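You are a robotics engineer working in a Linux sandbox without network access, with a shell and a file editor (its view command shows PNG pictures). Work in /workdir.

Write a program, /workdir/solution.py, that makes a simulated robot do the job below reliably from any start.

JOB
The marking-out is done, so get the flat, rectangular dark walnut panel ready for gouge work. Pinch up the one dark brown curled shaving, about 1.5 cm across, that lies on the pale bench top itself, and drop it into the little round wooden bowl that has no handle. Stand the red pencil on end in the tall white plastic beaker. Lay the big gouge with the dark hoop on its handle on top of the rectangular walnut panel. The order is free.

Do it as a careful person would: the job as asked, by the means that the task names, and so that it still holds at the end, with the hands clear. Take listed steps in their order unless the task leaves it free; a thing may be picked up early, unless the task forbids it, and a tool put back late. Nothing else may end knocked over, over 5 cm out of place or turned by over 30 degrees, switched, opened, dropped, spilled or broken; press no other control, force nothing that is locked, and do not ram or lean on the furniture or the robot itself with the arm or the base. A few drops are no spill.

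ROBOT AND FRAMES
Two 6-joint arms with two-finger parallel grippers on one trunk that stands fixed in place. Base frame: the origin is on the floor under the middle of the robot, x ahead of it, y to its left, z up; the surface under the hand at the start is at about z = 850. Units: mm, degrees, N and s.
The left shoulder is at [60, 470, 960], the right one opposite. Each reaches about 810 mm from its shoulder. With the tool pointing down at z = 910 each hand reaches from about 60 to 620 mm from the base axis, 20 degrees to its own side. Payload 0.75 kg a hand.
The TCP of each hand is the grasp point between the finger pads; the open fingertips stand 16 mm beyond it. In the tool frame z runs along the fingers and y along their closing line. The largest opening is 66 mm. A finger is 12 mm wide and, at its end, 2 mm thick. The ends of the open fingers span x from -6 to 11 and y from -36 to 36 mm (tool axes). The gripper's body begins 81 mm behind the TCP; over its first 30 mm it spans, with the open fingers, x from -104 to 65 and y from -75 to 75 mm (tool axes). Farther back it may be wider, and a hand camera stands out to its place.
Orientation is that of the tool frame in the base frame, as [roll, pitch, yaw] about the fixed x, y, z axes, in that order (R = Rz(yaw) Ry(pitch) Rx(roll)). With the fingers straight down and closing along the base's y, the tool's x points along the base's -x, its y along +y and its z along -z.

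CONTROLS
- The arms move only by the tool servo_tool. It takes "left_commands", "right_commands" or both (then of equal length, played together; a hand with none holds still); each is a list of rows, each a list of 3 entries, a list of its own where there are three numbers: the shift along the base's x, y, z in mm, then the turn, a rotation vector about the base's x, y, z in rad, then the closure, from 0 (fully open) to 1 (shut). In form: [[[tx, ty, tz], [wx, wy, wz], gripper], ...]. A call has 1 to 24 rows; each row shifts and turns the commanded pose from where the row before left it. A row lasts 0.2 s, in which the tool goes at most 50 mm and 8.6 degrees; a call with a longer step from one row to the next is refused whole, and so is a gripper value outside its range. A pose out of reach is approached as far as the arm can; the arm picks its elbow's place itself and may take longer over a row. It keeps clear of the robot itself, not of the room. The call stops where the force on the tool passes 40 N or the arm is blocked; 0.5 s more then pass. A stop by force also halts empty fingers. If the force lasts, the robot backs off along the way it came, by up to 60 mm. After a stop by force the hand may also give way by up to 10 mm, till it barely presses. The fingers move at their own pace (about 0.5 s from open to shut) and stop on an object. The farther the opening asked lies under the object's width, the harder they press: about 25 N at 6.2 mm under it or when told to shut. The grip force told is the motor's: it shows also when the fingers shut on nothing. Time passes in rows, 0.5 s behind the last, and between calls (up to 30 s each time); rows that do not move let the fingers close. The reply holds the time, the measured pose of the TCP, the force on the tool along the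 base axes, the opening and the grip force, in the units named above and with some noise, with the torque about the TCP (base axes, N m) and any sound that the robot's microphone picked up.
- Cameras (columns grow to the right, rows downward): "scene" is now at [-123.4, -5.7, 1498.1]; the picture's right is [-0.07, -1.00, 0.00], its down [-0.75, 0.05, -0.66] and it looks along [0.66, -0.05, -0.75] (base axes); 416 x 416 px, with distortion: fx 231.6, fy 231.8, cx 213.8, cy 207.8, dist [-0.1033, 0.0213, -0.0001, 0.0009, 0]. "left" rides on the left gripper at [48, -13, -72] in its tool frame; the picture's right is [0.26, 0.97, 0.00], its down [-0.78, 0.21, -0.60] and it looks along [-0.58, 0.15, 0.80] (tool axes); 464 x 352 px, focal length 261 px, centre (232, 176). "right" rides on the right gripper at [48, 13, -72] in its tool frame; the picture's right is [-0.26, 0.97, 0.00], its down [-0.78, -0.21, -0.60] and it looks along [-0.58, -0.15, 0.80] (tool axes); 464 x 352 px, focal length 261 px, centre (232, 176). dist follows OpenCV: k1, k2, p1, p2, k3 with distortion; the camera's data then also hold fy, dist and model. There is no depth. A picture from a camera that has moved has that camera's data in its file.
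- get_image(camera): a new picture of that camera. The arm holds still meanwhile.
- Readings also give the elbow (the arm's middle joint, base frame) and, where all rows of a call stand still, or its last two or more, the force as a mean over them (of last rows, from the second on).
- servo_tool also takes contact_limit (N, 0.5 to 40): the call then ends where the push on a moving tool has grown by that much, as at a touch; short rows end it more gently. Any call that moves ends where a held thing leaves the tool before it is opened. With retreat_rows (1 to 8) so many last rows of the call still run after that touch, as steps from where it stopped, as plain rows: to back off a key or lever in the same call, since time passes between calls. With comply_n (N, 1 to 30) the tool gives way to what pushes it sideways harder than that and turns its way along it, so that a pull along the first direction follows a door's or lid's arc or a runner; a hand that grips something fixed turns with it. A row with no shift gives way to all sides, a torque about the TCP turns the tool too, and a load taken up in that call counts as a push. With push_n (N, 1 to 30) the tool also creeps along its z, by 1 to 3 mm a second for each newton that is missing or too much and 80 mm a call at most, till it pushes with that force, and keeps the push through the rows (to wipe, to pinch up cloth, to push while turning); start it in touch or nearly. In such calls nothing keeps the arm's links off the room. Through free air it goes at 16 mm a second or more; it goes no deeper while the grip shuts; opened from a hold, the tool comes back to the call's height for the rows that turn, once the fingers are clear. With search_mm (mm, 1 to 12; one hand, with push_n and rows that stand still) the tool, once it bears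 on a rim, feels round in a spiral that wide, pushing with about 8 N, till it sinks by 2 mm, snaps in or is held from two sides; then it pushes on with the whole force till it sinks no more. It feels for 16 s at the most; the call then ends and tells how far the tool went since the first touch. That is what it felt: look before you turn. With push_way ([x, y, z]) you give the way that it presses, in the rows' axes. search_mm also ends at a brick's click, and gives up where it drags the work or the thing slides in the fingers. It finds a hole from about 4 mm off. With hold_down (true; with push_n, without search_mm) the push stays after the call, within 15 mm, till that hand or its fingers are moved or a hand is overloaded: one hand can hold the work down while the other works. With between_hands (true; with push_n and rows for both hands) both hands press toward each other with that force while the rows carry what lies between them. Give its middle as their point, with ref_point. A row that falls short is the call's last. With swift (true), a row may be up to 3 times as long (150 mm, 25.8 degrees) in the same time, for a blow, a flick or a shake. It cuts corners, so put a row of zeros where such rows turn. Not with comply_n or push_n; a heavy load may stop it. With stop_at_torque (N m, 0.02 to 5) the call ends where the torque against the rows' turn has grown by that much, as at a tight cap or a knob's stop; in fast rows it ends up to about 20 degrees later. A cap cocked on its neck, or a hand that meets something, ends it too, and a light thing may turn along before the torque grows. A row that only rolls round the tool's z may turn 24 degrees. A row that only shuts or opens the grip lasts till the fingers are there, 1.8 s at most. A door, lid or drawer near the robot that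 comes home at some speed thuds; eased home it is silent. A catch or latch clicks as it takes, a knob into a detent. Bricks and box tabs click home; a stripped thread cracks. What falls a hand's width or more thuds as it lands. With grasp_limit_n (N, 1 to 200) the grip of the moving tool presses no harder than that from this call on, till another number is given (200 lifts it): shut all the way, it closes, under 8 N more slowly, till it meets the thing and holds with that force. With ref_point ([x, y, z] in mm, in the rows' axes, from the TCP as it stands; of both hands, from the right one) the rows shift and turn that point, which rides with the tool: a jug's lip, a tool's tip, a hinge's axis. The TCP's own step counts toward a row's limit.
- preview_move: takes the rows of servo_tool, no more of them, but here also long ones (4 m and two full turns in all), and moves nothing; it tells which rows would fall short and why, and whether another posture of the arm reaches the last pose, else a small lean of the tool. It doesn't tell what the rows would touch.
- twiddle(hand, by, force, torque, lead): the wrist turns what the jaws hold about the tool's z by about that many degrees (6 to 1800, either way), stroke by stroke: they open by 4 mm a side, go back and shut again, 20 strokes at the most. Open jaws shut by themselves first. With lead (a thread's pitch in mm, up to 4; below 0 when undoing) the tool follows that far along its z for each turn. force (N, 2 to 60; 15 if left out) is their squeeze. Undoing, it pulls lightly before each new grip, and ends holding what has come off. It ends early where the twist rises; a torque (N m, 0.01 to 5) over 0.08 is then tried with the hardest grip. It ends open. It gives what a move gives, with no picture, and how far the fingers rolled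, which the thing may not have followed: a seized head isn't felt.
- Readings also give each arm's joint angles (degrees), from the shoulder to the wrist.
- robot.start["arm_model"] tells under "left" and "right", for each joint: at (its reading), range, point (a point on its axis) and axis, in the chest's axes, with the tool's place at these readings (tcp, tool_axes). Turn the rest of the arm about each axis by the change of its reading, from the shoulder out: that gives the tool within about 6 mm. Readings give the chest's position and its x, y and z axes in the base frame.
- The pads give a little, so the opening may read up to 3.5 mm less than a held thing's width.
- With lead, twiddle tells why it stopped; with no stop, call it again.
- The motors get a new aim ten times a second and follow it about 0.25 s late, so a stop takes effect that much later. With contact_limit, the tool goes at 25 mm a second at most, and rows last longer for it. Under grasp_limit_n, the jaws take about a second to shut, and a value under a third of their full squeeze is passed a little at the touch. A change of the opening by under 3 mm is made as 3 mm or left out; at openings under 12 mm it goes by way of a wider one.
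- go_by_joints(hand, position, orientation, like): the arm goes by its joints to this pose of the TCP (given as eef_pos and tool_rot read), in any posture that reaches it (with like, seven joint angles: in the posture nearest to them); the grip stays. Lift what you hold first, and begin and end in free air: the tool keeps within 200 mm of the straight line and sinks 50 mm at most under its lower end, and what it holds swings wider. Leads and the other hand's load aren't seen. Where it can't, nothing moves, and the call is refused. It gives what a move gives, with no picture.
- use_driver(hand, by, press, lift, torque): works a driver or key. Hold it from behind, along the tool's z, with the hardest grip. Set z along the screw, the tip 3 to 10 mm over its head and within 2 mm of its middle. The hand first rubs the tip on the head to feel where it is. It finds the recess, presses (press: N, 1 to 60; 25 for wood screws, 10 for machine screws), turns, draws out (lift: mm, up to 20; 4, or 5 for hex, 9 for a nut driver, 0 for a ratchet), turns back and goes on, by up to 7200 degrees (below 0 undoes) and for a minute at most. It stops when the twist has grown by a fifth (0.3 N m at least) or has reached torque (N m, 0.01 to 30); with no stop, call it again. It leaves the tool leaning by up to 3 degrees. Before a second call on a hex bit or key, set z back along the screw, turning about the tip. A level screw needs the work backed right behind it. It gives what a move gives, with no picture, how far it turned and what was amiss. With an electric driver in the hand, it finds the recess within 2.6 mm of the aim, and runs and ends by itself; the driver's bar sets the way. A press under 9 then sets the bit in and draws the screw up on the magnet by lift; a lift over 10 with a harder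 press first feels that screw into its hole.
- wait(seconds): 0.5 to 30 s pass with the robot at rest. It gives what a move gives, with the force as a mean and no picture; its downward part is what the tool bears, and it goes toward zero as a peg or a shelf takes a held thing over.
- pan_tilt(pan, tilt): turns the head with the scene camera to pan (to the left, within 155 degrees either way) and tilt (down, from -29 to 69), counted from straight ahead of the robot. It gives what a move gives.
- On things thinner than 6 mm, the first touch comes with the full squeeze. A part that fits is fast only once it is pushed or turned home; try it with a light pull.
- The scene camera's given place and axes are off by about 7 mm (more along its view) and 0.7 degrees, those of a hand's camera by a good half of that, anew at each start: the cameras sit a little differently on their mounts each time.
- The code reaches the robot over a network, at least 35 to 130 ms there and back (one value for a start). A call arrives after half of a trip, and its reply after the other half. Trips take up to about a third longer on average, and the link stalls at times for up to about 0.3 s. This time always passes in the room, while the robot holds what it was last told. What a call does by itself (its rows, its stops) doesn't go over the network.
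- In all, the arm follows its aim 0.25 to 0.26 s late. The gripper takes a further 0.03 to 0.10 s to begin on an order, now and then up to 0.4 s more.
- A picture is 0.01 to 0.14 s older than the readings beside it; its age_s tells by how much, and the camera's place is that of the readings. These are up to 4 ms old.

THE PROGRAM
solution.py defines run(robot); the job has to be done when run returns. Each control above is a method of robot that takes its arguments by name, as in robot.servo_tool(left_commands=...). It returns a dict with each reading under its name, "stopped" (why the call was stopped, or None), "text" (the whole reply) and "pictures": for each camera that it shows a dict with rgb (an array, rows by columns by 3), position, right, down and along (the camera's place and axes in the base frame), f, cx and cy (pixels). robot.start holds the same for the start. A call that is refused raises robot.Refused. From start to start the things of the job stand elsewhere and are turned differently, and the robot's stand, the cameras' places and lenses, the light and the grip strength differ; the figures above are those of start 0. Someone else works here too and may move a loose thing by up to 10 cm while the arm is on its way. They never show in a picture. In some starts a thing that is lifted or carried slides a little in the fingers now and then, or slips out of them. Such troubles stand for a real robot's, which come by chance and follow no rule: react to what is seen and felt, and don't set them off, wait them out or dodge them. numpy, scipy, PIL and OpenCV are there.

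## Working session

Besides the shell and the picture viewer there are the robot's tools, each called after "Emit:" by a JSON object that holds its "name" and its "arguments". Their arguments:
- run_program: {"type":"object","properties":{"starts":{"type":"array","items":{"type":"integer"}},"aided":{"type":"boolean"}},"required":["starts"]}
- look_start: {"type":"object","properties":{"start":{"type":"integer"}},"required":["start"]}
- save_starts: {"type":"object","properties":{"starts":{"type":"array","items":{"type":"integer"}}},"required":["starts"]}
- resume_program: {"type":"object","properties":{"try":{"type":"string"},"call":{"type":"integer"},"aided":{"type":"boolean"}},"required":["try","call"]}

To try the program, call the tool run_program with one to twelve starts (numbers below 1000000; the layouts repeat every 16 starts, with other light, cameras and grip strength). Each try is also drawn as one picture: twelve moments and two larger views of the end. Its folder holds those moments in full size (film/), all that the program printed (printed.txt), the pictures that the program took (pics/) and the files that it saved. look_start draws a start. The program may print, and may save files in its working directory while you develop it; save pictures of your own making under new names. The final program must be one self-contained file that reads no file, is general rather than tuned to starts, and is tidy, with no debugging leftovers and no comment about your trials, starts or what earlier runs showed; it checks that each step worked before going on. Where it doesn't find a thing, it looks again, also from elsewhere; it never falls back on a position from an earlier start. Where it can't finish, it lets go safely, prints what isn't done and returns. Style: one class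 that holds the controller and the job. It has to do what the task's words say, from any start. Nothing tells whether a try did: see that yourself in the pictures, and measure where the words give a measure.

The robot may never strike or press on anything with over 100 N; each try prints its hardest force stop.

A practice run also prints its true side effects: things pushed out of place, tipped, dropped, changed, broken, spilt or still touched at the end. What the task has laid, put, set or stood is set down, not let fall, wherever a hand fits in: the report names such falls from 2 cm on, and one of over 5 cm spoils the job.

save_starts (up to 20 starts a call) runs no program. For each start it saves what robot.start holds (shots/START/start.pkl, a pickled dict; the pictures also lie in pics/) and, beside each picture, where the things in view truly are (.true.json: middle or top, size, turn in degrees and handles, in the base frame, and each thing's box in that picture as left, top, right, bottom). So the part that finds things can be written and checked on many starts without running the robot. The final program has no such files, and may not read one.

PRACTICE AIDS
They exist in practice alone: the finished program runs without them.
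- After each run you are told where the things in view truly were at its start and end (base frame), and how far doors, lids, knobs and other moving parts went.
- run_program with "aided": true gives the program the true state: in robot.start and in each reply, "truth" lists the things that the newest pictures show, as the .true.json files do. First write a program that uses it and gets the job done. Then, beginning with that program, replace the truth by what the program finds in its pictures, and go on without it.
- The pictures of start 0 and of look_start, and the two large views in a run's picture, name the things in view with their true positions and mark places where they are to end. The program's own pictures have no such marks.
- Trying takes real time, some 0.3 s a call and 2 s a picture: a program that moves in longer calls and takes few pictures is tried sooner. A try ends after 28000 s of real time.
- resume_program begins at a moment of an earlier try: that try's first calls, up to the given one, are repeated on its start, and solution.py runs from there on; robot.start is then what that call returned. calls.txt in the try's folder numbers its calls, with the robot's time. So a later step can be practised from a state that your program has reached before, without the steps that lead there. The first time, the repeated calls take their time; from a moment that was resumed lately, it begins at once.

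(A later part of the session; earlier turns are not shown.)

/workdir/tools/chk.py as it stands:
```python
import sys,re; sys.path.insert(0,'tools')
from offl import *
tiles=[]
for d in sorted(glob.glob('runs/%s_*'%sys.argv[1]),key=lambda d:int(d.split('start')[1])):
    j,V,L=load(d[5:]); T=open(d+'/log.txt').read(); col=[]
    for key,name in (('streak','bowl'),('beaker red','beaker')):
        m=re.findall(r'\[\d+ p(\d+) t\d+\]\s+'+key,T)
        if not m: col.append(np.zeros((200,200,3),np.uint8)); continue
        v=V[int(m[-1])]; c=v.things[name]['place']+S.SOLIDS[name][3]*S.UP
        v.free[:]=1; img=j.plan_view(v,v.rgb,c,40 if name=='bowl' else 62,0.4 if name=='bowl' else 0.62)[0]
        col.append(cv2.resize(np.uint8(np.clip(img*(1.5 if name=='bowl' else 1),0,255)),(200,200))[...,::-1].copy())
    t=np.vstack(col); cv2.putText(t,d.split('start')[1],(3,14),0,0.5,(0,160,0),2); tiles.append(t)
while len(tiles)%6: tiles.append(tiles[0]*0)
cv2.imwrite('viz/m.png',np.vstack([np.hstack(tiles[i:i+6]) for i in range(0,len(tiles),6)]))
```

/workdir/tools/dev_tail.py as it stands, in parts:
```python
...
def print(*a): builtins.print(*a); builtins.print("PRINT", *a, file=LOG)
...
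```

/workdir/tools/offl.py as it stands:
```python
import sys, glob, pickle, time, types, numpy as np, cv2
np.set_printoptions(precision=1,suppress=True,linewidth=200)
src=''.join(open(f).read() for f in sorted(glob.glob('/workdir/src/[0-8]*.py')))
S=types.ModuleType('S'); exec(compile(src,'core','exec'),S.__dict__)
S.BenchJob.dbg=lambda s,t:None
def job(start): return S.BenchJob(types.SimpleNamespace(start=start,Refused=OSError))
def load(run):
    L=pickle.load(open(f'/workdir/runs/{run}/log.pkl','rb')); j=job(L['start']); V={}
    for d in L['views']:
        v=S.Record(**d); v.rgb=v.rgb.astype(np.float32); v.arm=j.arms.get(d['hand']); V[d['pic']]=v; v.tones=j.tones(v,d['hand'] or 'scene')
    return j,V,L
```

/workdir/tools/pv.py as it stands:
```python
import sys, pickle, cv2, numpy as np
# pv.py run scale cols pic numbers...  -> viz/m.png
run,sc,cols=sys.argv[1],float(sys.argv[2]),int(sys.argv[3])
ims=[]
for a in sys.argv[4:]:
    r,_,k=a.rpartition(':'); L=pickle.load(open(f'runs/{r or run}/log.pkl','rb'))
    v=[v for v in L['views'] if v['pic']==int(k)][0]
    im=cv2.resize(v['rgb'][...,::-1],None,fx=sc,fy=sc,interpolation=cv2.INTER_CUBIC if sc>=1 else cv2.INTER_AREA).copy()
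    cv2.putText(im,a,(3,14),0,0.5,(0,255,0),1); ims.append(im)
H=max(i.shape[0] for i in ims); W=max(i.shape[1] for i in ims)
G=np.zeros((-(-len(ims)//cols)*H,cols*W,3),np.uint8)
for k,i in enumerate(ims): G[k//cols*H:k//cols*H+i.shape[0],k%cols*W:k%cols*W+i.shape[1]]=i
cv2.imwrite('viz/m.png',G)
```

Emit:
{"name": "run_program", "arguments": {"starts": [235,236,237,238,239,240,241,242,243,244,245,246]}}

```text
start 235: the program ran to its end; ended at 561 s after 292 calls; force stops 0; side effects: none; picture: runs/044_start235/film.png
truly, at the start (base frame, mm): small wooden bowl middle [563.0, 345.0, 864.0], turned 2.0 degrees; pencil middle [329.0, 7.0, 854.0], turned 101.0 degrees; white plastic beaker middle [347.0, -194.0, 933.0], turned 149.0 degrees; hooped carving gouge middle [605.0, 112.0, 863.0], turned 104.0 degrees; walnut panel middle [448.0, 85.0, 861.0], turned -82.0 degrees
truly, at the end (base frame, mm): small wooden bowl middle [563.0, 345.0, 864.0], turned 2.0 degrees; white plastic beaker middle [347.0, -194.0, 933.0], turned 149.0 degrees; hooped carving gouge middle [446.0, 89.0, 886.0], turned 98.0 degrees; walnut panel middle [447.0, 85.0, 861.0], turned -82.0 degrees
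truly, parts that move: vice handle turns from 0 (shut) to 6300 (open) degrees: 3734 at the start, 3734 to 3734 on the way, 3734 at the end; vice jaw slides from 0 (shut) to 70 (open) mm: 41.5 at the start, 41.5 to 41.5 on the way, 41.5 at the end; sliding clamp jaw slides from -88 (shut) to 85 (open) mm: -0.5 at the start, -0.5 to -0.5 on the way, -0.5 at the end; clamp release lever turns from 0 (shut) to 18 (open) degrees: -0 at the start, -0 to -0 on the way, -0 at the end; clamp trigger turns from 0 (shut) to 18 (open) degrees: -0 at the start, -0 to -0 on the way, -0 at the end
A step failed: stopped in row 12 (left hand): the held thing left the tool; the commanded pose is now the measured one
All done.
calls 292 pics 56 time 560.5 cpu 54

start 236: the program ran to its end; ended at 474 s after 246 calls; force stops 0; side effects: none; picture: runs/044_start236/film.png
truly, at the start (base frame, mm): small wooden bowl middle [523.0, 384.0, 864.0], turned 154.0 degrees; pencil middle [289.0, -22.0, 854.0], turned -135.0 degrees; white plastic beaker middle [279.0, -212.0, 933.0], turned 146.0 degrees; hooped carving gouge middle [561.0, 50.0, 863.0], turned -99.0 degrees; walnut panel middle [343.0, 145.0, 861.0], turned -174.0 degrees
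truly, at the end (base frame, mm): small wooden bowl middle [523.0, 384.0, 864.0], turned 154.0 degrees; white plastic beaker middle [279.0, -212.0, 933.0], turned 146.0 degrees; hooped carving gouge middle [343.0, 146.0, 885.0], turned -172.0 degrees; walnut panel middle [343.0, 145.0, 861.0], turned -174.0 degrees
truly, parts that move: sliding clamp jaw slides from -88 (shut) to 85 (open) mm: -0.5 at the start, -0.5 to -0.5 on the way, -0.5 at the end; vice handle turns from 0 (shut) to 6300 (open) degrees: 3734 at the start, 3734 to 3734 on the way, 3734 at the end; vice jaw slides from 0 (shut) to 70 (open) mm: 41.5 at the start, 41.5 to 41.5 on the way, 41.5 at the end; clamp release lever turns from 0 (shut) to 18 (open) degrees: -0 at the start, -0 to -0 on the way, -0 at the end; clamp trigger turns from 0 (shut) to 18 (open) degrees: -0 at the start, -0 to -0 on the way, -0 at the end
A step failed: the pencil is not in the fingers
All done.
calls 246 pics 51 time 474.0 cpu 48

start 237: the program ran to its end; ended at 289 s after 160 calls; force stops 0; side effects: none; picture: runs/044_start237/film.png
truly, at the start (base frame, mm): small wooden bowl middle [501.0, 411.0, 864.0], turned 71.0 degrees; pencil middle [394.0, -63.0, 854.0], turned 179.0 degrees; white plastic beaker middle [395.0, -155.0, 933.0], turned 104.0 degrees; hooped carving gouge middle [543.0, 129.0, 863.0], turned -83.0 degrees; walnut panel middle [346.0, 200.0, 861.0], turned -168.0 degrees
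truly, at the end (base frame, mm): small wooden bowl middle [501.0, 411.0, 864.0], turned 71.0 degrees; white plastic beaker middle [395.0, -155.0, 933.0], turned 104.0 degrees; hooped carving gouge middle [335.0, 200.0, 885.0], turned -170.0 degrees; walnut panel middle [346.0, 200.0, 861.0], turned -168.0 degrees; drill plug middle [650.0, 470.0, 905.0], turned 0.0 degrees
truly, parts that move: vice handle turns from 0 (shut) to 6300 (open) degrees: 3734 at the start, 3734 to 3734 on the way, 3734 at the end; vice jaw slides from 0 (shut) to 70 (open) mm: 41.5 at the start, 41.5 to 41.5 on the way, 41.5 at the end; clamp release lever turns from 0 (shut) to 18 (open) degrees: -0 at the start, -0 to -0 on the way, -0 at the end; sliding clamp jaw slides from -88 (shut) to 85 (open) mm: -0.5 at the start, -0.5 to -0.5 on the way, -0.5 at the end; clamp trigger turns from 0 (shut) to 18 (open) degrees: -0 at the start, -0 to -0 on the way, -0 at the end
All done.
calls 160 pics 37 time 289.3 cpu 31

start 238: the program ran to its end; ended at 322 s after 169 calls; force stops 0; side effects: none; picture: runs/044_start238/film.png
truly, at the start (base frame, mm): curled shaving middle [339.0, 261.0, 853.0], turned -34.0 degrees; small wooden bowl middle [486.0, 190.0, 864.0], turned 27.0 degrees; pencil middle [315.0, -198.0, 854.0], turned -85.0 degrees; white plastic beaker middle [404.0, -268.0, 933.0], turned 20.0 degrees; hooped carving gouge middle [549.0, -89.0, 863.0], turned -105.0 degrees; walnut panel middle [417.0, -1.0, 861.0], turned -88.0 degrees; drill plug middle [650.0, 370.0, 905.0], turned 0.0 degrees
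truly, at the end (base frame, mm): curled shaving middle [485.0, 187.0, 858.0], turned -40.0 degrees; small wooden bowl middle [486.0, 190.0, 864.0], turned 27.0 degrees; white plastic beaker middle [416.0, -202.0, 933.0], turned 20.0 degrees; hooped carving gouge middle [423.0, -9.0, 886.0], turned -88.0 degrees; walnut panel middle [417.0, -1.0, 861.0], turned -88.0 degrees
truly, parts that move: sliding clamp jaw slides from -88 (shut) to 85 (open) mm: -0.5 at the start, -0.5 to -0.5 on the way, -0.5 at the end; vice handle turns from 0 (shut) to 6300 (open) degrees: 3734 at the start, 3734 to 3734 on the way, 3734 at the end; clamp release lever turns from 0 (shut) to 18 (open) degrees: -0 at the start, -0 to -0 on the way, -0 at the end; vice jaw slides from 0 (shut) to 70 (open) mm: 41.5 at the start, 41.5 to 41.5 on the way, 41.5 at the end; clamp trigger turns from 0 (shut) to 18 (open) degrees: -0 at the start, -0 to -0 on the way, -0 at the end
All done.
calls 169 pics 41 time 322.0 cpu 32

start 239: the program ran to its end; ended at 491 s after 248 calls; force stops 0; side effects: none; picture: runs/044_start239/film.png
truly, at the start (base frame, mm): small wooden bowl middle [470.0, 285.0, 864.0], turned -97.0 degrees; pencil middle [283.0, -223.0, 854.0], turned -137.0 degrees; white plastic beaker middle [434.0, -177.0, 933.0], turned 19.0 degrees; hooped carving gouge middle [546.0, 13.0, 863.0], turned 113.0 degrees; walnut panel middle [319.0, 39.0, 861.0], turned -70.0 degrees; one-hand bar clamp middle [631.0, -315.0, 789.0], turned 10.0 degrees
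truly, at the end (base frame, mm): small wooden bowl middle [515.0, 366.0, 864.0], turned -93.0 degrees; white plastic beaker middle [434.0, -177.0, 933.0], turned 19.0 degrees; hooped carving gouge middle [311.0, 41.0, 885.0], turned 139.0 degrees; walnut panel middle [319.0, 38.0, 861.0], turned -70.0 degrees
truly, parts that move: clamp release lever turns from 0 (shut) to 18 (open) degrees: -0 at the start, -0 to -0 on the way, -0 at the end; sliding clamp jaw slides from -88 (shut) to 85 (open) mm: -0.5 at the start, -0.5 to -0.5 on the way, -0.5 at the end; vice handle turns from 0 (shut) to 6300 (open) degrees: 3734 at the start, 3734 to 3734 on the way, 3734 at the end; vice jaw slides from 0 (shut) to 70 (open) mm: 41.5 at the start, 41.5 to 41.5 on the way, 41.5 at the end; clamp trigger turns from 0 (shut) to 18 (open) degrees: -0 at the start, -0 to -0 on the way, -0 at the end
A step failed: the shaving is not in the fingers
All done.
calls 248 pics 54 time 491.1 cpu 53

start 240: the program ran to its end; ended at 377 s after 204 calls; force stops 0; side effects: none; picture: runs/044_start240/film.png
truly, at the start (base frame, mm): small wooden bowl middle [542.0, 341.0, 864.0], turned -75.0 degrees; pencil middle [285.0, -53.0, 854.0], turned 75.0 degrees; white plastic beaker middle [315.0, -223.0, 933.0], turned -51.0 degrees; hooped carving gouge middle [522.0, 42.0, 863.0], turned -76.0 degrees; walnut panel middle [320.0, 197.0, 861.0], turned -144.0 degrees
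truly, at the end (base frame, mm): small wooden bowl middle [542.0, 341.0, 864.0], turned -75.0 degrees; white plastic beaker middle [315.0, -223.0, 933.0], turned -51.0 degrees; hooped carving gouge middle [327.0, 203.0, 886.0], turned 37.0 degrees; walnut panel middle [320.0, 197.0, 861.0], turned -144.0 degrees; drill plug middle [650.0, 470.0, 905.0], turned 0.0 degrees
truly, parts that move: sliding clamp jaw slides from -88 (shut) to 85 (open) mm: -0.5 at the start, -0.5 to -0.5 on the way, -0.5 at the end; vice handle turns from 0 (shut) to 6300 (open) degrees: 3734 at the start, 3734 to 3734 on the way, 3734 at the end; vice jaw slides from 0 (shut) to 70 (open) mm: 41.5 at the start, 41.5 to 41.5 on the way, 41.5 at the end; clamp release lever turns from 0 (shut) to 18 (open) degrees: -0 at the start, -0 to -0 on the way, -0 at the end; clamp trigger turns from 0 (shut) to 18 (open) degrees: -0 at the start, -0 to -0 on the way, -0 at the end
All done.
calls 204 pics 42 time 377.1 cpu 36

start 241: the program ran to its end; ended at 368 s after 209 calls; force stops 0; side effects: none; picture: runs/044_start241/film.png
truly, at the start (base frame, mm): curled shaving middle [349.0, 277.0, 853.0], turned -27.0 degrees; small wooden bowl middle [537.0, 245.0, 864.0], turned 83.0 degrees; pencil middle [274.0, -10.0, 854.0], turned 67.0 degrees; white plastic beaker middle [413.0, -287.0, 933.0], turned 175.0 degrees; hooped carving gouge middle [545.0, -45.0, 863.0], turned 88.0 degrees; walnut panel middle [421.0, -11.0, 861.0], turned -100.0 degrees; drill plug middle [650.0, 370.0, 905.0], turned 0.0 degrees
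truly, at the end (base frame, mm): small wooden bowl middle [537.0, 245.0, 864.0], turned 83.0 degrees; pencil middle [407.0, -259.0, 940.0], turned 114.0 degrees; white plastic beaker middle [413.0, -287.0, 933.0], turned 175.0 degrees; hooped carving gouge middle [425.0, -1.0, 886.0], turned 79.0 degrees; walnut panel middle [421.0, -11.0, 861.0], turned -100.0 degrees
truly, parts that move: sliding clamp jaw slides from -88 (shut) to 85 (open) mm: -0.5 at the start, -0.5 to -0.5 on the way, -0.5 at the end; vice handle turns from 0 (shut) to 6300 (open) degrees: 3734 at the start, 3734 to 3734 on the way, 3734 at the end; vice jaw slides from 0 (shut) to 70 (open) mm: 41.5 at the start, 41.5 to 41.5 on the way, 41.5 at the end; clamp release lever turns from 0 (shut) to 18 (open) degrees: -0 at the start, -0 to -0 on the way, -0 at the end; clamp trigger turns from 0 (shut) to 18 (open) degrees: -0 at the start, -0 to -0 on the way, -0 at the end
All done.
calls 209 pics 48 time 367.6 cpu 43

start 242: the program ran to its end; ended at 416 s after 209 calls; force stops 0; side effects: none; picture: runs/044_start242/film.png
truly, at the start (base frame, mm): small wooden bowl middle [609.0, 265.0, 864.0], turned 9.0 degrees; pencil middle [326.0, -116.0, 854.0], turned -78.0 degrees; white plastic beaker middle [402.0, -283.0, 933.0], turned -17.0 degrees; hooped carving gouge middle [544.0, 15.0, 863.0], turned -89.0 degrees; walnut panel middle [410.0, 87.0, 861.0], turned 96.0 degrees
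truly, at the end (base frame, mm): small wooden bowl middle [609.0, 265.0, 864.0], turned 9.0 degrees; white plastic beaker middle [402.0, -283.0, 933.0], turned -18.0 degrees; hooped carving gouge middle [409.0, 85.0, 886.0], turned -96.0 degrees; walnut panel middle [407.0, 87.0, 861.0], turned 96.0 degrees
truly, parts that move: clamp release lever turns from 0 (shut) to 18 (open) degrees: -0 at the start, -0 to -0 on the way, -0 at the end; sliding clamp jaw slides from -88 (shut) to 85 (open) mm: -0.5 at the start, -0.5 to -0.5 on the way, -0.5 at the end; vice handle turns from 0 (shut) to 6300 (open) degrees: 3734 at the start, 3734 to 3734 on the way, 3734 at the end; vice jaw slides from 0 (shut) to 70 (open) mm: 41.5 at the start, 41.5 to 41.5 on the way, 41.5 at the end
A step failed: the pencil is not in the fingers
All done.
calls 209 pics 48 time 415.6 cpu 49

start 243: the program ran to its end; ended at 402 s after 202 calls; force stops 0; side effects: none; picture: runs/044_start243/film.png
truly, at the start (base frame, mm): small wooden bowl middle [507.0, 252.0, 864.0], turned -49.0 degrees; pencil middle [400.0, -76.0, 854.0], turned -154.0 degrees; white plastic beaker middle [404.0, -238.0, 933.0], turned 95.0 degrees; hooped carving gouge middle [570.0, -2.0, 863.0], turned 88.0 degrees; walnut panel middle [321.0, 138.0, 861.0], turned -114.0 degrees; drill plug middle [650.0, 420.0, 905.0], turned 0.0 degrees
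truly, at the end (base frame, mm): small wooden bowl middle [507.0, 252.0, 864.0], turned -49.0 degrees; white plastic beaker middle [440.0, -189.0, 933.0], turned 95.0 degrees; hooped carving gouge middle [329.0, 144.0, 886.0], turned 56.0 degrees; walnut panel middle [321.0, 138.0, 861.0], turned -114.0 degrees
truly, parts that move: sliding clamp jaw slides from -88 (shut) to 85 (open) mm: -0.5 at the start, -0.5 to -0.5 on the way, -0.5 at the end; vice handle turns from 0 (shut) to 6300 (open) degrees: 3734 at the start, 3734 to 3734 on the way, 3734 at the end; vice jaw slides from 0 (shut) to 70 (open) mm: 41.5 at the start, 41.5 to 41.5 on the way, 41.5 at the end; clamp release lever turns from 0 (shut) to 18 (open) degrees: -0 at the start, -0 to -0 on the way, -0 at the end; clamp trigger turns from 0 (shut) to 18 (open) degrees: -0 at the start, -0 to -0 on the way, -0 at the end
A step failed: stopped in row 11 (right hand): the held thing left the tool; the commanded pose is now the measured one
All done.
calls 202 pics 46 time 402.1 cpu 44

start 244: the program ran to its end; ended at 303 s after 158 calls; force stops 0; side effects: none; picture: runs/044_start244/film.png
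truly, at the start (base frame, mm): small wooden bowl middle [548.0, 317.0, 864.0], turned 45.0 degrees; pencil middle [347.0, -69.0, 854.0], turned 3.0 degrees; white plastic beaker middle [495.0, -273.0, 933.0], turned 151.0 degrees; hooped carving gouge middle [553.0, 107.0, 863.0], turned 86.0 degrees; walnut panel middle [367.0, 134.0, 861.0], turned -1.0 degrees
truly, at the end (base frame, mm): curled shaving middle [550.0, 315.0, 858.0], turned 167.0 degrees; small wooden bowl middle [548.0, 317.0, 864.0], turned 45.0 degrees; white plastic beaker middle [495.0, -273.0, 933.0], turned 151.0 degrees; hooped carving gouge middle [375.0, 134.0, 886.0], turned 0.0 degrees; walnut panel middle [367.0, 134.0, 861.0], turned -1.0 degrees
truly, parts that move: sliding clamp jaw slides from -88 (shut) to 85 (open) mm: -0.5 at the start, -0.5 to -0.5 on the way, -0.5 at the end; clamp release lever turns from 0 (shut) to 18 (open) degrees: -0 at the start, -0 to -0 on the way, -0 at the end; vice handle turns from 0 (shut) to 6300 (open) degrees: 3734 at the start, 3734 to 3734 on the way, 3734 at the end; vice jaw slides from 0 (shut) to 70 (open) mm: 41.5 at the start, 41.5 to 41.5 on the way, 41.5 at the end; clamp trigger turns from 0 (shut) to 18 (open) degrees: -0 at the start, -0 to -0 on the way, -0 at the end
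All done.
calls 158 pics 35 time 302.3 cpu 28

start 245: the program ran to its end; ended at 4312 s after 1798 calls; force stops 0; side effects: none; picture: runs/044_start245/film.png
truly, at the start (base frame, mm): small wooden bowl middle [527.0, 409.0, 864.0], turned 173.0 degrees; pencil middle [359.0, -67.0, 854.0], turned -157.0 degrees; white plastic beaker middle [382.0, -195.0, 933.0], turned 25.0 degrees; hooped carving gouge middle [548.0, 48.0, 863.0], turned -90.0 degrees; walnut panel middle [332.0, 128.0, 861.0], turned 155.0 degrees
truly, at the end (base frame, mm): small wooden bowl middle [527.0, 409.0, 864.0], turned 173.0 degrees; white plastic beaker middle [382.0, -195.0, 933.0], turned 25.0 degrees; hooped carving gouge middle [341.0, 125.0, 885.0], turned -24.0 degrees; walnut panel middle [332.0, 128.0, 861.0], turned 155.0 degrees; drill plug middle [650.0, 470.0, 905.0], turned 0.0 degrees
truly, parts that move: clamp release lever turns from 0 (shut) to 18 (open) degrees: -0 at the start, -0 to -0 on the way, -0 at the end; sliding clamp jaw slides from -88 (shut) to 85 (open) mm: -0.5 at the start, -0.5 to -0.5 on the way, -0.5 at the end; vice handle turns from 0 (shut) to 6300 (open) degrees: 3734 at the start, 3734 to 3734 on the way, 3734 at the end; vice jaw slides from 0 (shut) to 70 (open) mm: 41.5 at the start, 41.5 to 41.5 on the way, 41.5 at the end; clamp trigger turns from 0 (shut) to 18 (open) degrees: -0 at the start, -0 to -0 on the way, -0 at the end
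A step failed: the shaving is not in the fingers
A step failed: the left hand cannot see the shaving
A step failed: the right hand cannot see the shaving
A step failed: the bowl cannot be reached
A step failed: the shaving is not to be found
A step failed: the left hand cannot see the shaving
A step failed: the shaving is not to be found
Not done: the shaving is not in the bowl
calls 1798 pics 561 time 4312.0 cpu 689

start 246: the program ran to its end; ended at 299 s after 157 calls; force stops 0; side effects: none; picture: runs/044_start246/film.png
truly, at the start (base frame, mm): small wooden bowl middle [548.0, 301.0, 864.0], turned -74.0 degrees; pencil middle [264.0, -25.0, 854.0], turned 84.0 degrees; white plastic beaker middle [439.0, -146.0, 933.0], turned 153.0 degrees; hooped carving gouge middle [569.0, 65.0, 863.0], turned 98.0 degrees; walnut panel middle [422.0, 97.0, 861.0], turned 66.0 degrees
truly, at the end (base frame, mm): small wooden bowl middle [548.0, 301.0, 864.0], turned -75.0 degrees; white plastic beaker middle [439.0, -146.0, 933.0], turned 153.0 degrees; hooped carving gouge middle [421.0, 98.0, 885.0], turned 65.0 degrees; walnut panel middle [422.0, 97.0, 861.0], turned 66.0 degrees
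truly, parts that move: sliding clamp jaw slides from -88 (shut) to 85 (open) mm: -0.5 at the start, -0.5 to -0.5 on the way, -0.5 at the end; vice handle turns from 0 (shut) to 6300 (open) degrees: 3734 at the start, 3734 to 3734 on the way, 3734 at the end; vice jaw slides from 0 (shut) to 70 (open) mm: 41.5 at the start, 41.5 to 41.5 on the way, 41.5 at the end; clamp release lever turns from 0 (shut) to 18 (open) degrees: -0 at the start, -0 to -0 on the way, -0 at the end; clamp trigger turns from 0 (shut) to 18 (open) degrees: -0 at the start, -0 to -0 on the way, -0 at the end
All done.
calls 157 pics 34 time 299.1 cpu 29
```

```bash
cd /workdir && python3 tools/chk.py 044 >/dev/null; grep -n 'shaving\|PRINT\|==' runs/044_start245/log.txt | cut -c1-220 | head -50
```

```text
11:[4 p1 t4] == put_shaving_in_bowl 0
14:[18 p7 t38]   hand shaving False
15:[20 p8 t40]   hand shaving False
16:[22 p9 t44]   hand shaving (place=([410.2, 395.1, 850. ]), yaw=(2.99), fit=(0.88), mode=0, info=([ 1. ,  0.5,  3. , 14.5,  0. ]))
17:[24 p10 t47]   hand shaving (place=([410.4, 395.7, 850. ]), yaw=(2.99), fit=(1.0), mode=0, info=([ 1. ,  0.7,  3. , 16.3,  0.1]))
29:[28 p13 t51]   hand shaving (place=([410.1, 395.3, 850. ]), yaw=(2.99), fit=(1.0), mode=0, info=([ 1. ,  0.7,  2.9, 16.9,  0.1]))
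39:[39 p13 t67]   gripped shaving width 1.9 force 0.0 off [-0.7  0.6 -0.2] F [0.4, 1.1, 1.2]
40:PRINT A step failed: the shaving is not in the fingers
47:[47 p14 t78] == put_shaving_in_bowl 1
54:[59 p18 t113]   hand shaving False
55:[61 p19 t118]   hand shaving False
56:[63 p20 t120]   hand shaving False
57:[65 p21 t124]   hand shaving False
58:[67 p22 t128]   hand shaving False
59:[69 p23 t131]   hand shaving False
60:[71 p24 t135]   hand shaving False
61:[73 p25 t138]   hand shaving False
62:[75 p26 t142]   hand shaving (place=([425.7, -37.5, 850. ]), yaw=(3.06), fit=(0.74), mode=0, info=([ 1. ,  0.6,  5.3, 11.1,  0.2]))
63:[77 p27 t145]   hand shaving False
65:[91 p32 t180]   hand shaving False
66:[96 p33 t194]   hand shaving False
67:[98 p34 t197]   hand shaving (place=([426.5, -37.5, 850. ]), yaw=(-3.13), fit=(0.75), mode=0, info=([ 1. ,  0.6,  5.4, 10.3,  0.2]))
68:[101 p35 t204]   hand shaving (place=([422. , -37.7, 850. ]), yaw=(-2.90), fit=(0.29), mode=0, info=([ 0.9,  0.5,  3.6, 19.1,  0.1]))
81:[107 p39 t215]   hand shaving False
82:[109 p40 t221]   hand shaving (place=([388.,  27., 850.]), yaw=(1.81), fit=(0.29), mode=1, info=([1. , 0.4, 2.5, 8.9, 0.2]))
83:[111 p41 t224]   hand shaving False
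84:[114 p42 t233]   hand shaving (place=([423.9, -37.9, 850. ]), yaw=(-3.04), fit=(0.68), mode=0, info=([ 1. ,  0.6,  5.3, 15.4,  0.2]))
85:[116 p43 t236]   hand shaving False
86:[121 p44 t251]   hand shaving False
87:[126 p45 t265]   hand shaving False
88:[128 p46 t268]   hand shaving False
89:[132 p47 t281]   hand shaving False
90:[135 p48 t286]   hand shaving False
91:[138 p49 t296]   hand shaving False
92:[140 p50 t299]   hand shaving False
93:[143 p51 t309]   hand shaving False
94:[147 p52 t315]   hand shaving False
95:[150 p53 t323]   hand shaving False
96:[152 p54 t327]   hand shaving False
97:[155 p55 t335]   hand shaving False
98:[157 p56 t338]   hand shaving False
99:[160 p57 t345]   hand shaving False
100:[162 p58 t348]   hand shaving False
101:[166 p59 t360]   hand shaving False
102:[171 p60 t378]   hand shaving False
103:[173 p61 t381]   hand shaving False
104:[178 p62 t397]   hand shaving False
105:[180 p63 t400]   hand shaving False
106:[186 p64 t418]   hand shaving False
107:[188 p65 t421]   hand shaving False
```

View /workdir/viz/m.png

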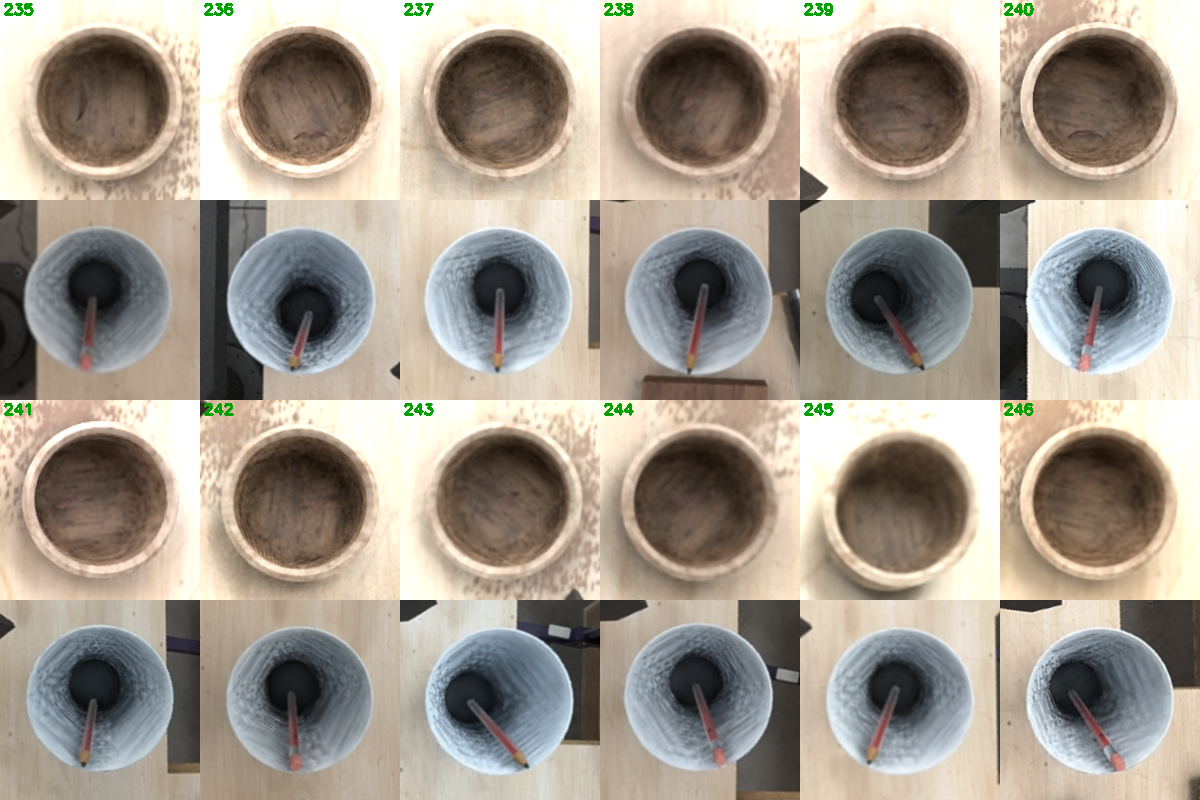

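```bash
cd /workdir && sed -n '28,46p' runs/044_start245/log.txt | cut -c1-200; grep -n 'gripped\|PRINT\|== ' runs/044_start245/log.txt | cut -c1-200; python3 tools/pv.py 044_start245 1.2 3 10 13 14 18 26 35
```

```text
[27 p12 t51]   head beaker (fit=(0.56), place=([ 401., -203.,  850.]), yaw=(0.0), seen=(1.0))
[28 p13 t51]   hand shaving (place=([410.1, 395.3, 850. ]), yaw=(2.99), fit=(1.0), mode=0, info=([ 1. ,  0.7,  2.9, 16.9,  0.1]))
[30 p13 t56]   shift miss [-0.3 -0.4 -0.7]
[31 p13 t59]   shift miss [1.1 0.3 1.2]
[32 p13 t60]   step 4.5 at 3.5 F [4.3, -1.8, 4.9] xy [-0.4 -1.2]
[33 p13 t60]   step 3.0 at 2.8 F [3.4, -2.1, 5.5] xy [-0.4 -1.1]
[34 p13 t61]   step 1.5 at 2.2 F [1.2, -0.3, 5.8] xy [ 0.1 -1.1]
[35 p13 t62]   step 0.0 at 0.7 F [1.5, -0.7, 6.2] xy [ 0.5 -1.2]
[36 p13 t63]   step -1.5 at -0.0 F [0.3, -0.6, 6.0] xy [ 0.4 -1.2]
[37 p13 t64]   step -3.0 at -0.3 F [2.4, -1.1, 12.5] xy [ 0.5 -1. ]
[38 p13 t64]   eased 0.0 F [3.6, -1.4, 2.0] xy [ 0.4 -1. ]
[39 p13 t67]   gripped shaving width 1.9 force 0.0 off [-0.7  0.6 -0.2] F [0.4, 1.1, 1.2]
PRINT A step failed: the shaving is not in the fingers
[41 p13 t71]   shift miss [ 0.6  0.1 -1.7]
[47 p14 t78]   head panel (fit=(0.79), place=([354., 125., 850.]), yaw=(2.70), seen=(1.0))
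[47 p14 t78]   head gouge (fit=(0.43), place=([571.,  50., 850.]), yaw=(4.69), seen=(1.0))
[47 p14 t78]   head pencil (fit=(0.52), place=([398., -63., 850.]), yaw=(0.40), seen=(1.0))
[47 p14 t78]   head bowl (fit=(0.59), place=([554., 412., 850.]), yaw=(0.0), seen=(1.0))
[47 p14 t78]   head beaker (fit=(0.56), place=([ 401., -203.,  850.]), yaw=(0.0), seen=(1.0))
11:[4 p1 t4] == put_shaving_in_bowl 0
39:[39 p13 t67]   gripped shaving width 1.9 force 0.0 off [-0.7  0.6 -0.2] F [0.4, 1.1, 1.2]
40:PRINT A step failed: the shaving is not in the fingers
47:[47 p14 t78] == put_shaving_in_bowl 1
156:PRINT A step failed: the left hand cannot see the shaving
162:[318 p96 t759] == put_shaving_in_bowl 2
292:PRINT A step failed: the right hand cannot see the shaving
298:[675 p208 t1695] == put_shaving_in_bowl 3
354:[806 p242 t2043]   gripped shaving width 6.2 force 19.8 off [-0.  -1.5 -0.6] F [-9.8, -13.6, 1.2]
356:PRINT A step failed: the bowl cannot be reached
375:[830 p243 t2077] == put_shaving_in_bowl 4
428:PRINT A step failed: the shaving is not to be found
434:[994 p293 t2515] == stand_pencil_in_beaker 0
457:[1013 p298 t2550]   gripped pencil width 6.2 force 33.4 off [-1.9 -1.5  1.4] F [-0.9, -2.1, 4.5]
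474:[1035 p300 t2590] == stand_pencil_in_beaker 1
477:[1037 p301 t2595] == lay_gouge_on_panel 0
509:[1071 p308 t2665]   gripped gouge width 28.1 force 32.9 off [-0.2  1.9  0.5] F [-18.1, 14.3, 0.3]
525:[1094 p309 t2714] == lay_gouge_on_panel 1
528:[1098 p311 t2719] == put_shaving_in_bowl 0
693:PRINT A step failed: the left hand cannot see the shaving
698:[1534 p473 t3691] == put_shaving_in_bowl 1
785:PRINT A step failed: the shaving is not to be found
790:[1781 p557 t4271] == stand_pencil_in_beaker 0
793:[1784 p558 t4281] == lay_gouge_on_panel 0
800:PRINT Not done: the shaving is not in the bowl
801:PRINT calls 1798 pics 561 time 4312.0 cpu 689
```

View /workdir/viz/m.png

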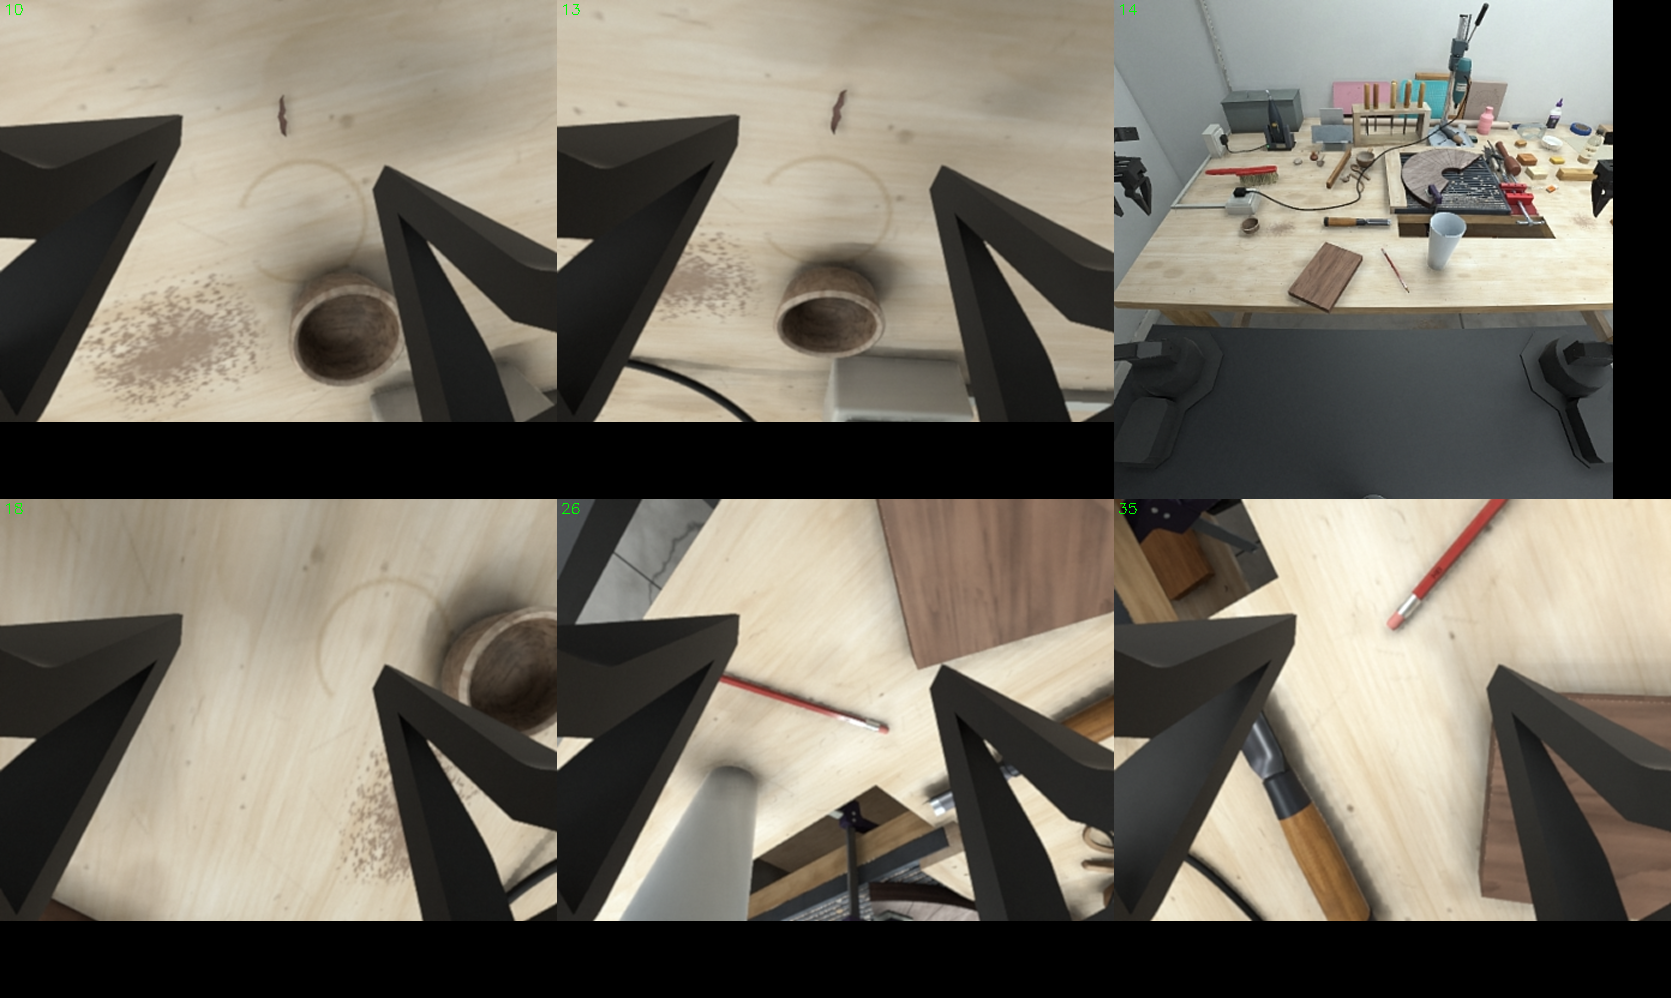

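```bash
cd /workdir && grep -H 'gripped shaving' runs/0{2[3-9],3,4}*/log.txt | sed 's/runs\///; s/\/log.txt//' | awk '{print $1, $7, $9}' > /tmp/g.txt; wc -l /tmp/g.txt; awk '$3<1.5' /tmp/g.txt; echo; awk '{print substr($1,1,3)}' /tmp/g.txt | sort | uniq -c | tr '\n' ' '; echo; awk '$3>=1.5{print $2}' /tmp/g.txt | sort -n | uniq -c | tr '\n' ';'; ls tools
```

```text
93 /tmp/g.txt
040_start223:[68 3.4 0.1
044_start239:[37 2.7 1.0
044_start245:[39 1.9 0.0

     12 023      10 024       6 026       1 027       8 030       5 031       4 032      12 039      21 040      14 044 
      1 2.4;      1 2.7;      4 2.9;      6 3.0;      1 3.1;      4 3.2;      4 3.5;      8 3.7;     25 3.8;     15 3.9;     10 4.0;      1 4.1;      1 4.2;      1 4.5;      5 4.6;      1 4.8;      1 5.3;      1 6.2;build.sh
cal1.py
cal2.py
cal3.py
chk.py
dev_tail.py
exp_gfall.py
exp_grip.py
exp_pfall.py
exp_pinch.py
exp_pinch2.py
exp_rake.py
exp_slip.py
exp_tight.py
fing.py
fing2.py
fric.py
grid.py
gview.py
kin.py
lags.py
lay.py
mkexp.sh
mont.py
offl.py
pp.py
probe_base.py
pv.py
resume.sh
s_pinch.py
sub.py
sum.py
t_anchor.py
t_anchor2.py
t_bend.py
t_bend2.py
t_bowl.py
t_bowl_view.py
t_cal.py
t_cast.py
t_cramp.py
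t_expo.py
t_g214.py
t_gain.py
t_geo.py
t_grake.py
t_gview.py
t_held.py
t_hue.py
t_hue2.py
t_inbowl.py
t_inside.py
t_pfit.py
t_pinch.py
t_plan.py
t_red.py
t_route.py
t_scene.py
t_shav.py
t_shv2.py
t_shv3.py
t_shv4.py
t_streak.py
t_streak2.py
t_tone.py
t_work.py
```

```bash
cd /workdir && cat > /tmp/d.py <<'E'
import pickle,cv2,numpy as np
L=pickle.load(open('runs/044_start245/log.pkl','rb'))
V={v['pic']:v for v in L['views']}
a=V[1]['rgb'].astype(np.float32); 
sc=[k for k in V if V[k]['rgb'].shape[0]==416]
print(sc[:12])
b=V[14]['rgb'].astype(np.float32)
d=np.abs(cv2.GaussianBlur(a-b,(0,0),0.7)).mean(axis=2)
out=np.hstack([a[...,::-1],b[...,::-1],np.dstack([np.clip(d*8,0,255)]*3)]).astype(np.uint8)
cv2.imwrite('viz/m.png',cv2.resize(out,None,fx=1.5,fy=1.5,interpolation=cv2.INTER_CUBIC))
E
python3 /tmp/d.py
```

```text
[1, 11, 12, 14, 36, 38, 78, 96, 122, 125, 128, 208]
```

View /workdir/viz/m.png

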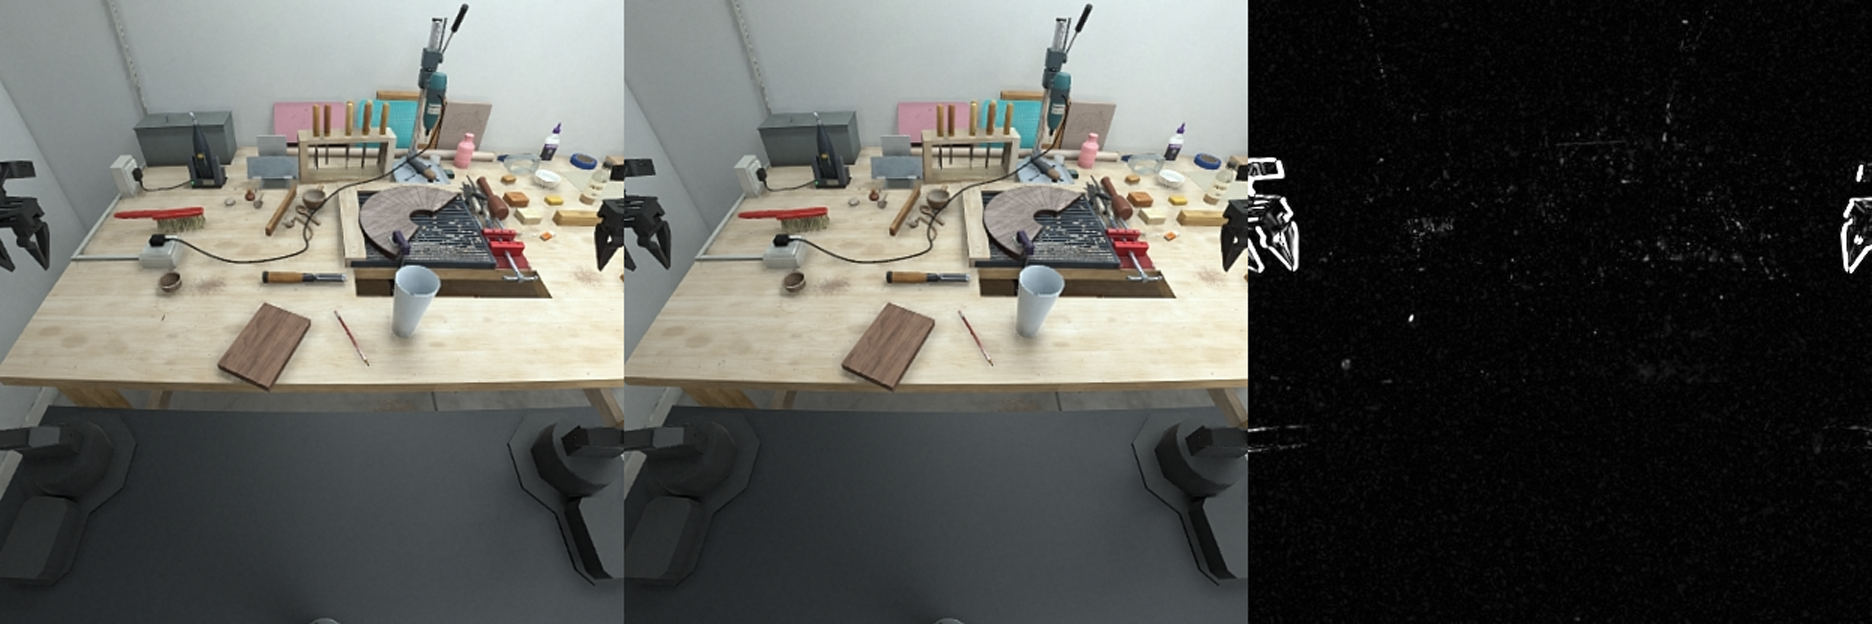

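```bash
cd /workdir && cat > /tmp/d.py <<'E'
import pickle,cv2,numpy as np
L=pickle.load(open('runs/044_start245/log.pkl','rb'))
V={v['pic']:v for v in L['views']}
ims=[cv2.resize(V[k]['rgb'][195:275,20:140,::-1],None,fx=4.5,fy=4.5,interpolation=cv2.INTER_CUBIC) for k in (1,12,14,96,208,122)]
cv2.imwrite('viz/m.png',np.vstack([np.hstack(ims[:3]),np.hstack(ims[3:])]))
E
python3 /tmp/d.py; cat tools/exp_pinch2.py; cat tools/s_pinch.py
```

```text
VARIANTS = dict(R=(2.6, 5), U=(2.6, 7.5), V=(3.2, 6))
def run(robot):
    s = Dev(Spy(robot)); s.keep = lambda v: v
    seed = int(abs(robot.start["left_eef_pos"][0] * 10)); rng = np.random.default_rng(seed)
    try:
        s.set_up(); s.find("bowl")
        arm, _ = s.best_arm("shaving", s.plan_shaving_grasp)
        s.measure(arm, "shaving"); home = s.things["shaving"].place.copy()
        s.learn_from = lambda *a, **k: None
        for k in range(36):
            name = list(VARIANTS)[(k + seed) % len(VARIANTS)]; op, lim = VARIANTS[name]
            try:
                for _ in range(3):
                    planned = s.things["shaving"]; g = s.plan_shaving_grasp(arm, planned)
                    if np.isinf(g.cost): s.dbg("RES CRAMPED"); return
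                    s.travel(arm, s.inverse(arm, g.position - HOVER * g.axes[:, 2], g.axes))
                    ok = s.sight(arm, "shaving", 60)
                    if not ok and not (s.look_at(arm, planned.place) and s.sight(arm, "shaving", 300, likeness=0.5)): s.dbg("RES LOST"); return
                    d = np.linalg.norm(s.things["shaving"].place - planned.place)
                    if d > 15: s.dbg("RES moved %.0f" % d)
                    if ok and d < 14 and abs(wrap(s.things["shaving"].yaw - planned.yaw, np.pi)) < 0.5: break
                thing = s.things["shaving"]
                spin = turn(2, wrap(thing.yaw - planned.yaw, np.pi) + rng.normal() * 4 * DEG)
                position, axes = thing.place + spin @ (g.position - planned.place), spin @ g.axes
                along, across = rng.normal(size=2) * [1.0, 1.0]
                position = position + along * axes[:, 0] * [1, 1, 0] + across * axes[:, 1] * [1, 1, 0]
                s.grip(arm, OPENINGS["shaving"])
                s.touch_down(arm, position, axes)
                arm.closure = 1 - op / WIDEST
                s.reading = s.robot.servo_tool(**{arm.name + "_commands": [[[0, 0, 0], [0, 0, 0], arm.closure]] * 3}, grasp_limit_n=lim)
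                arm.opening = w = s.reading[arm.name + "_width"]; f = s.reading[arm.name + "_finger_force"]
                text = "RES %s k%d w %.1f f %.1f %s" % (name, k, w, f, "LEFT" if s.reading["stopped"] else "")
                if s.reading["stopped"]: arm.command = s.read_pose(arm.name)
                try:
                    s.shift(arm, position + 9 * UP + (home - thing.place) * 0.5, axes, SLOW)
                    text += " lifted %.1f f %.1f" % (arm.opening, s.reading[arm.name + "_finger_force"])
                    if s.reading[arm.name + "_finger_force"] > 1: thing.place = thing.place + (home - thing.place) * 0.5
                except RuntimeError as e:
                    text += " SLIP "
                s.dbg(text)
                arm.closure = 0.0
                s.reading = s.robot.servo_tool(**{arm.name + "_commands": [[[0, 0, 0], [0, 0, 0], 0.7]] * 2 + [[[0, 0, 0], [0, 0, 0], 0]]}, grasp_limit_n=200)
                arm.opening = s.reading[arm.name + "_width"]
            except RuntimeError as e:
                s.dbg("RES error %s" % e); return
    except Exception: print(traceback.format_exc()[-200:])
import sys,re,collections,glob
D=collections.defaultdict(list)
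for f in sorted(sum([glob.glob('/workdir/runs/%s*/log.txt'%g) for g in sys.argv[1:]],[])):
    last=None
    for l in open(f):
        if 'RES' not in l: continue
        m=re.search(r'RES ([A-Z]) k(\d+) w ([\d.]+) f ([\d.]+)(.*)',l)
        if m: last=[f.split('_start')[1].split('/')[0]+'k'+m[2],float(m[3]),float(m[4]),m[5].strip()]; D[m[1]].append(last)
        elif last: last.append(l.split('RES')[1].strip()[:40])
        else: print(f,l.strip()[:100])
for k,v in sorted(D.items()):
    import numpy as np
    print(k,len(v),'median w,f',np.median([x[1:3] for x in v],axis=0),'hard',sum(x[2]>13 for x in v))
    for x in v:
        lf=float(x[3].split()[-1]) if 'lifted' in x[3] else 0
        if lf<1.5 or len(x)>4 or 'LEFT' in x[3] or x[1]<2.5: print('    ',x)
```

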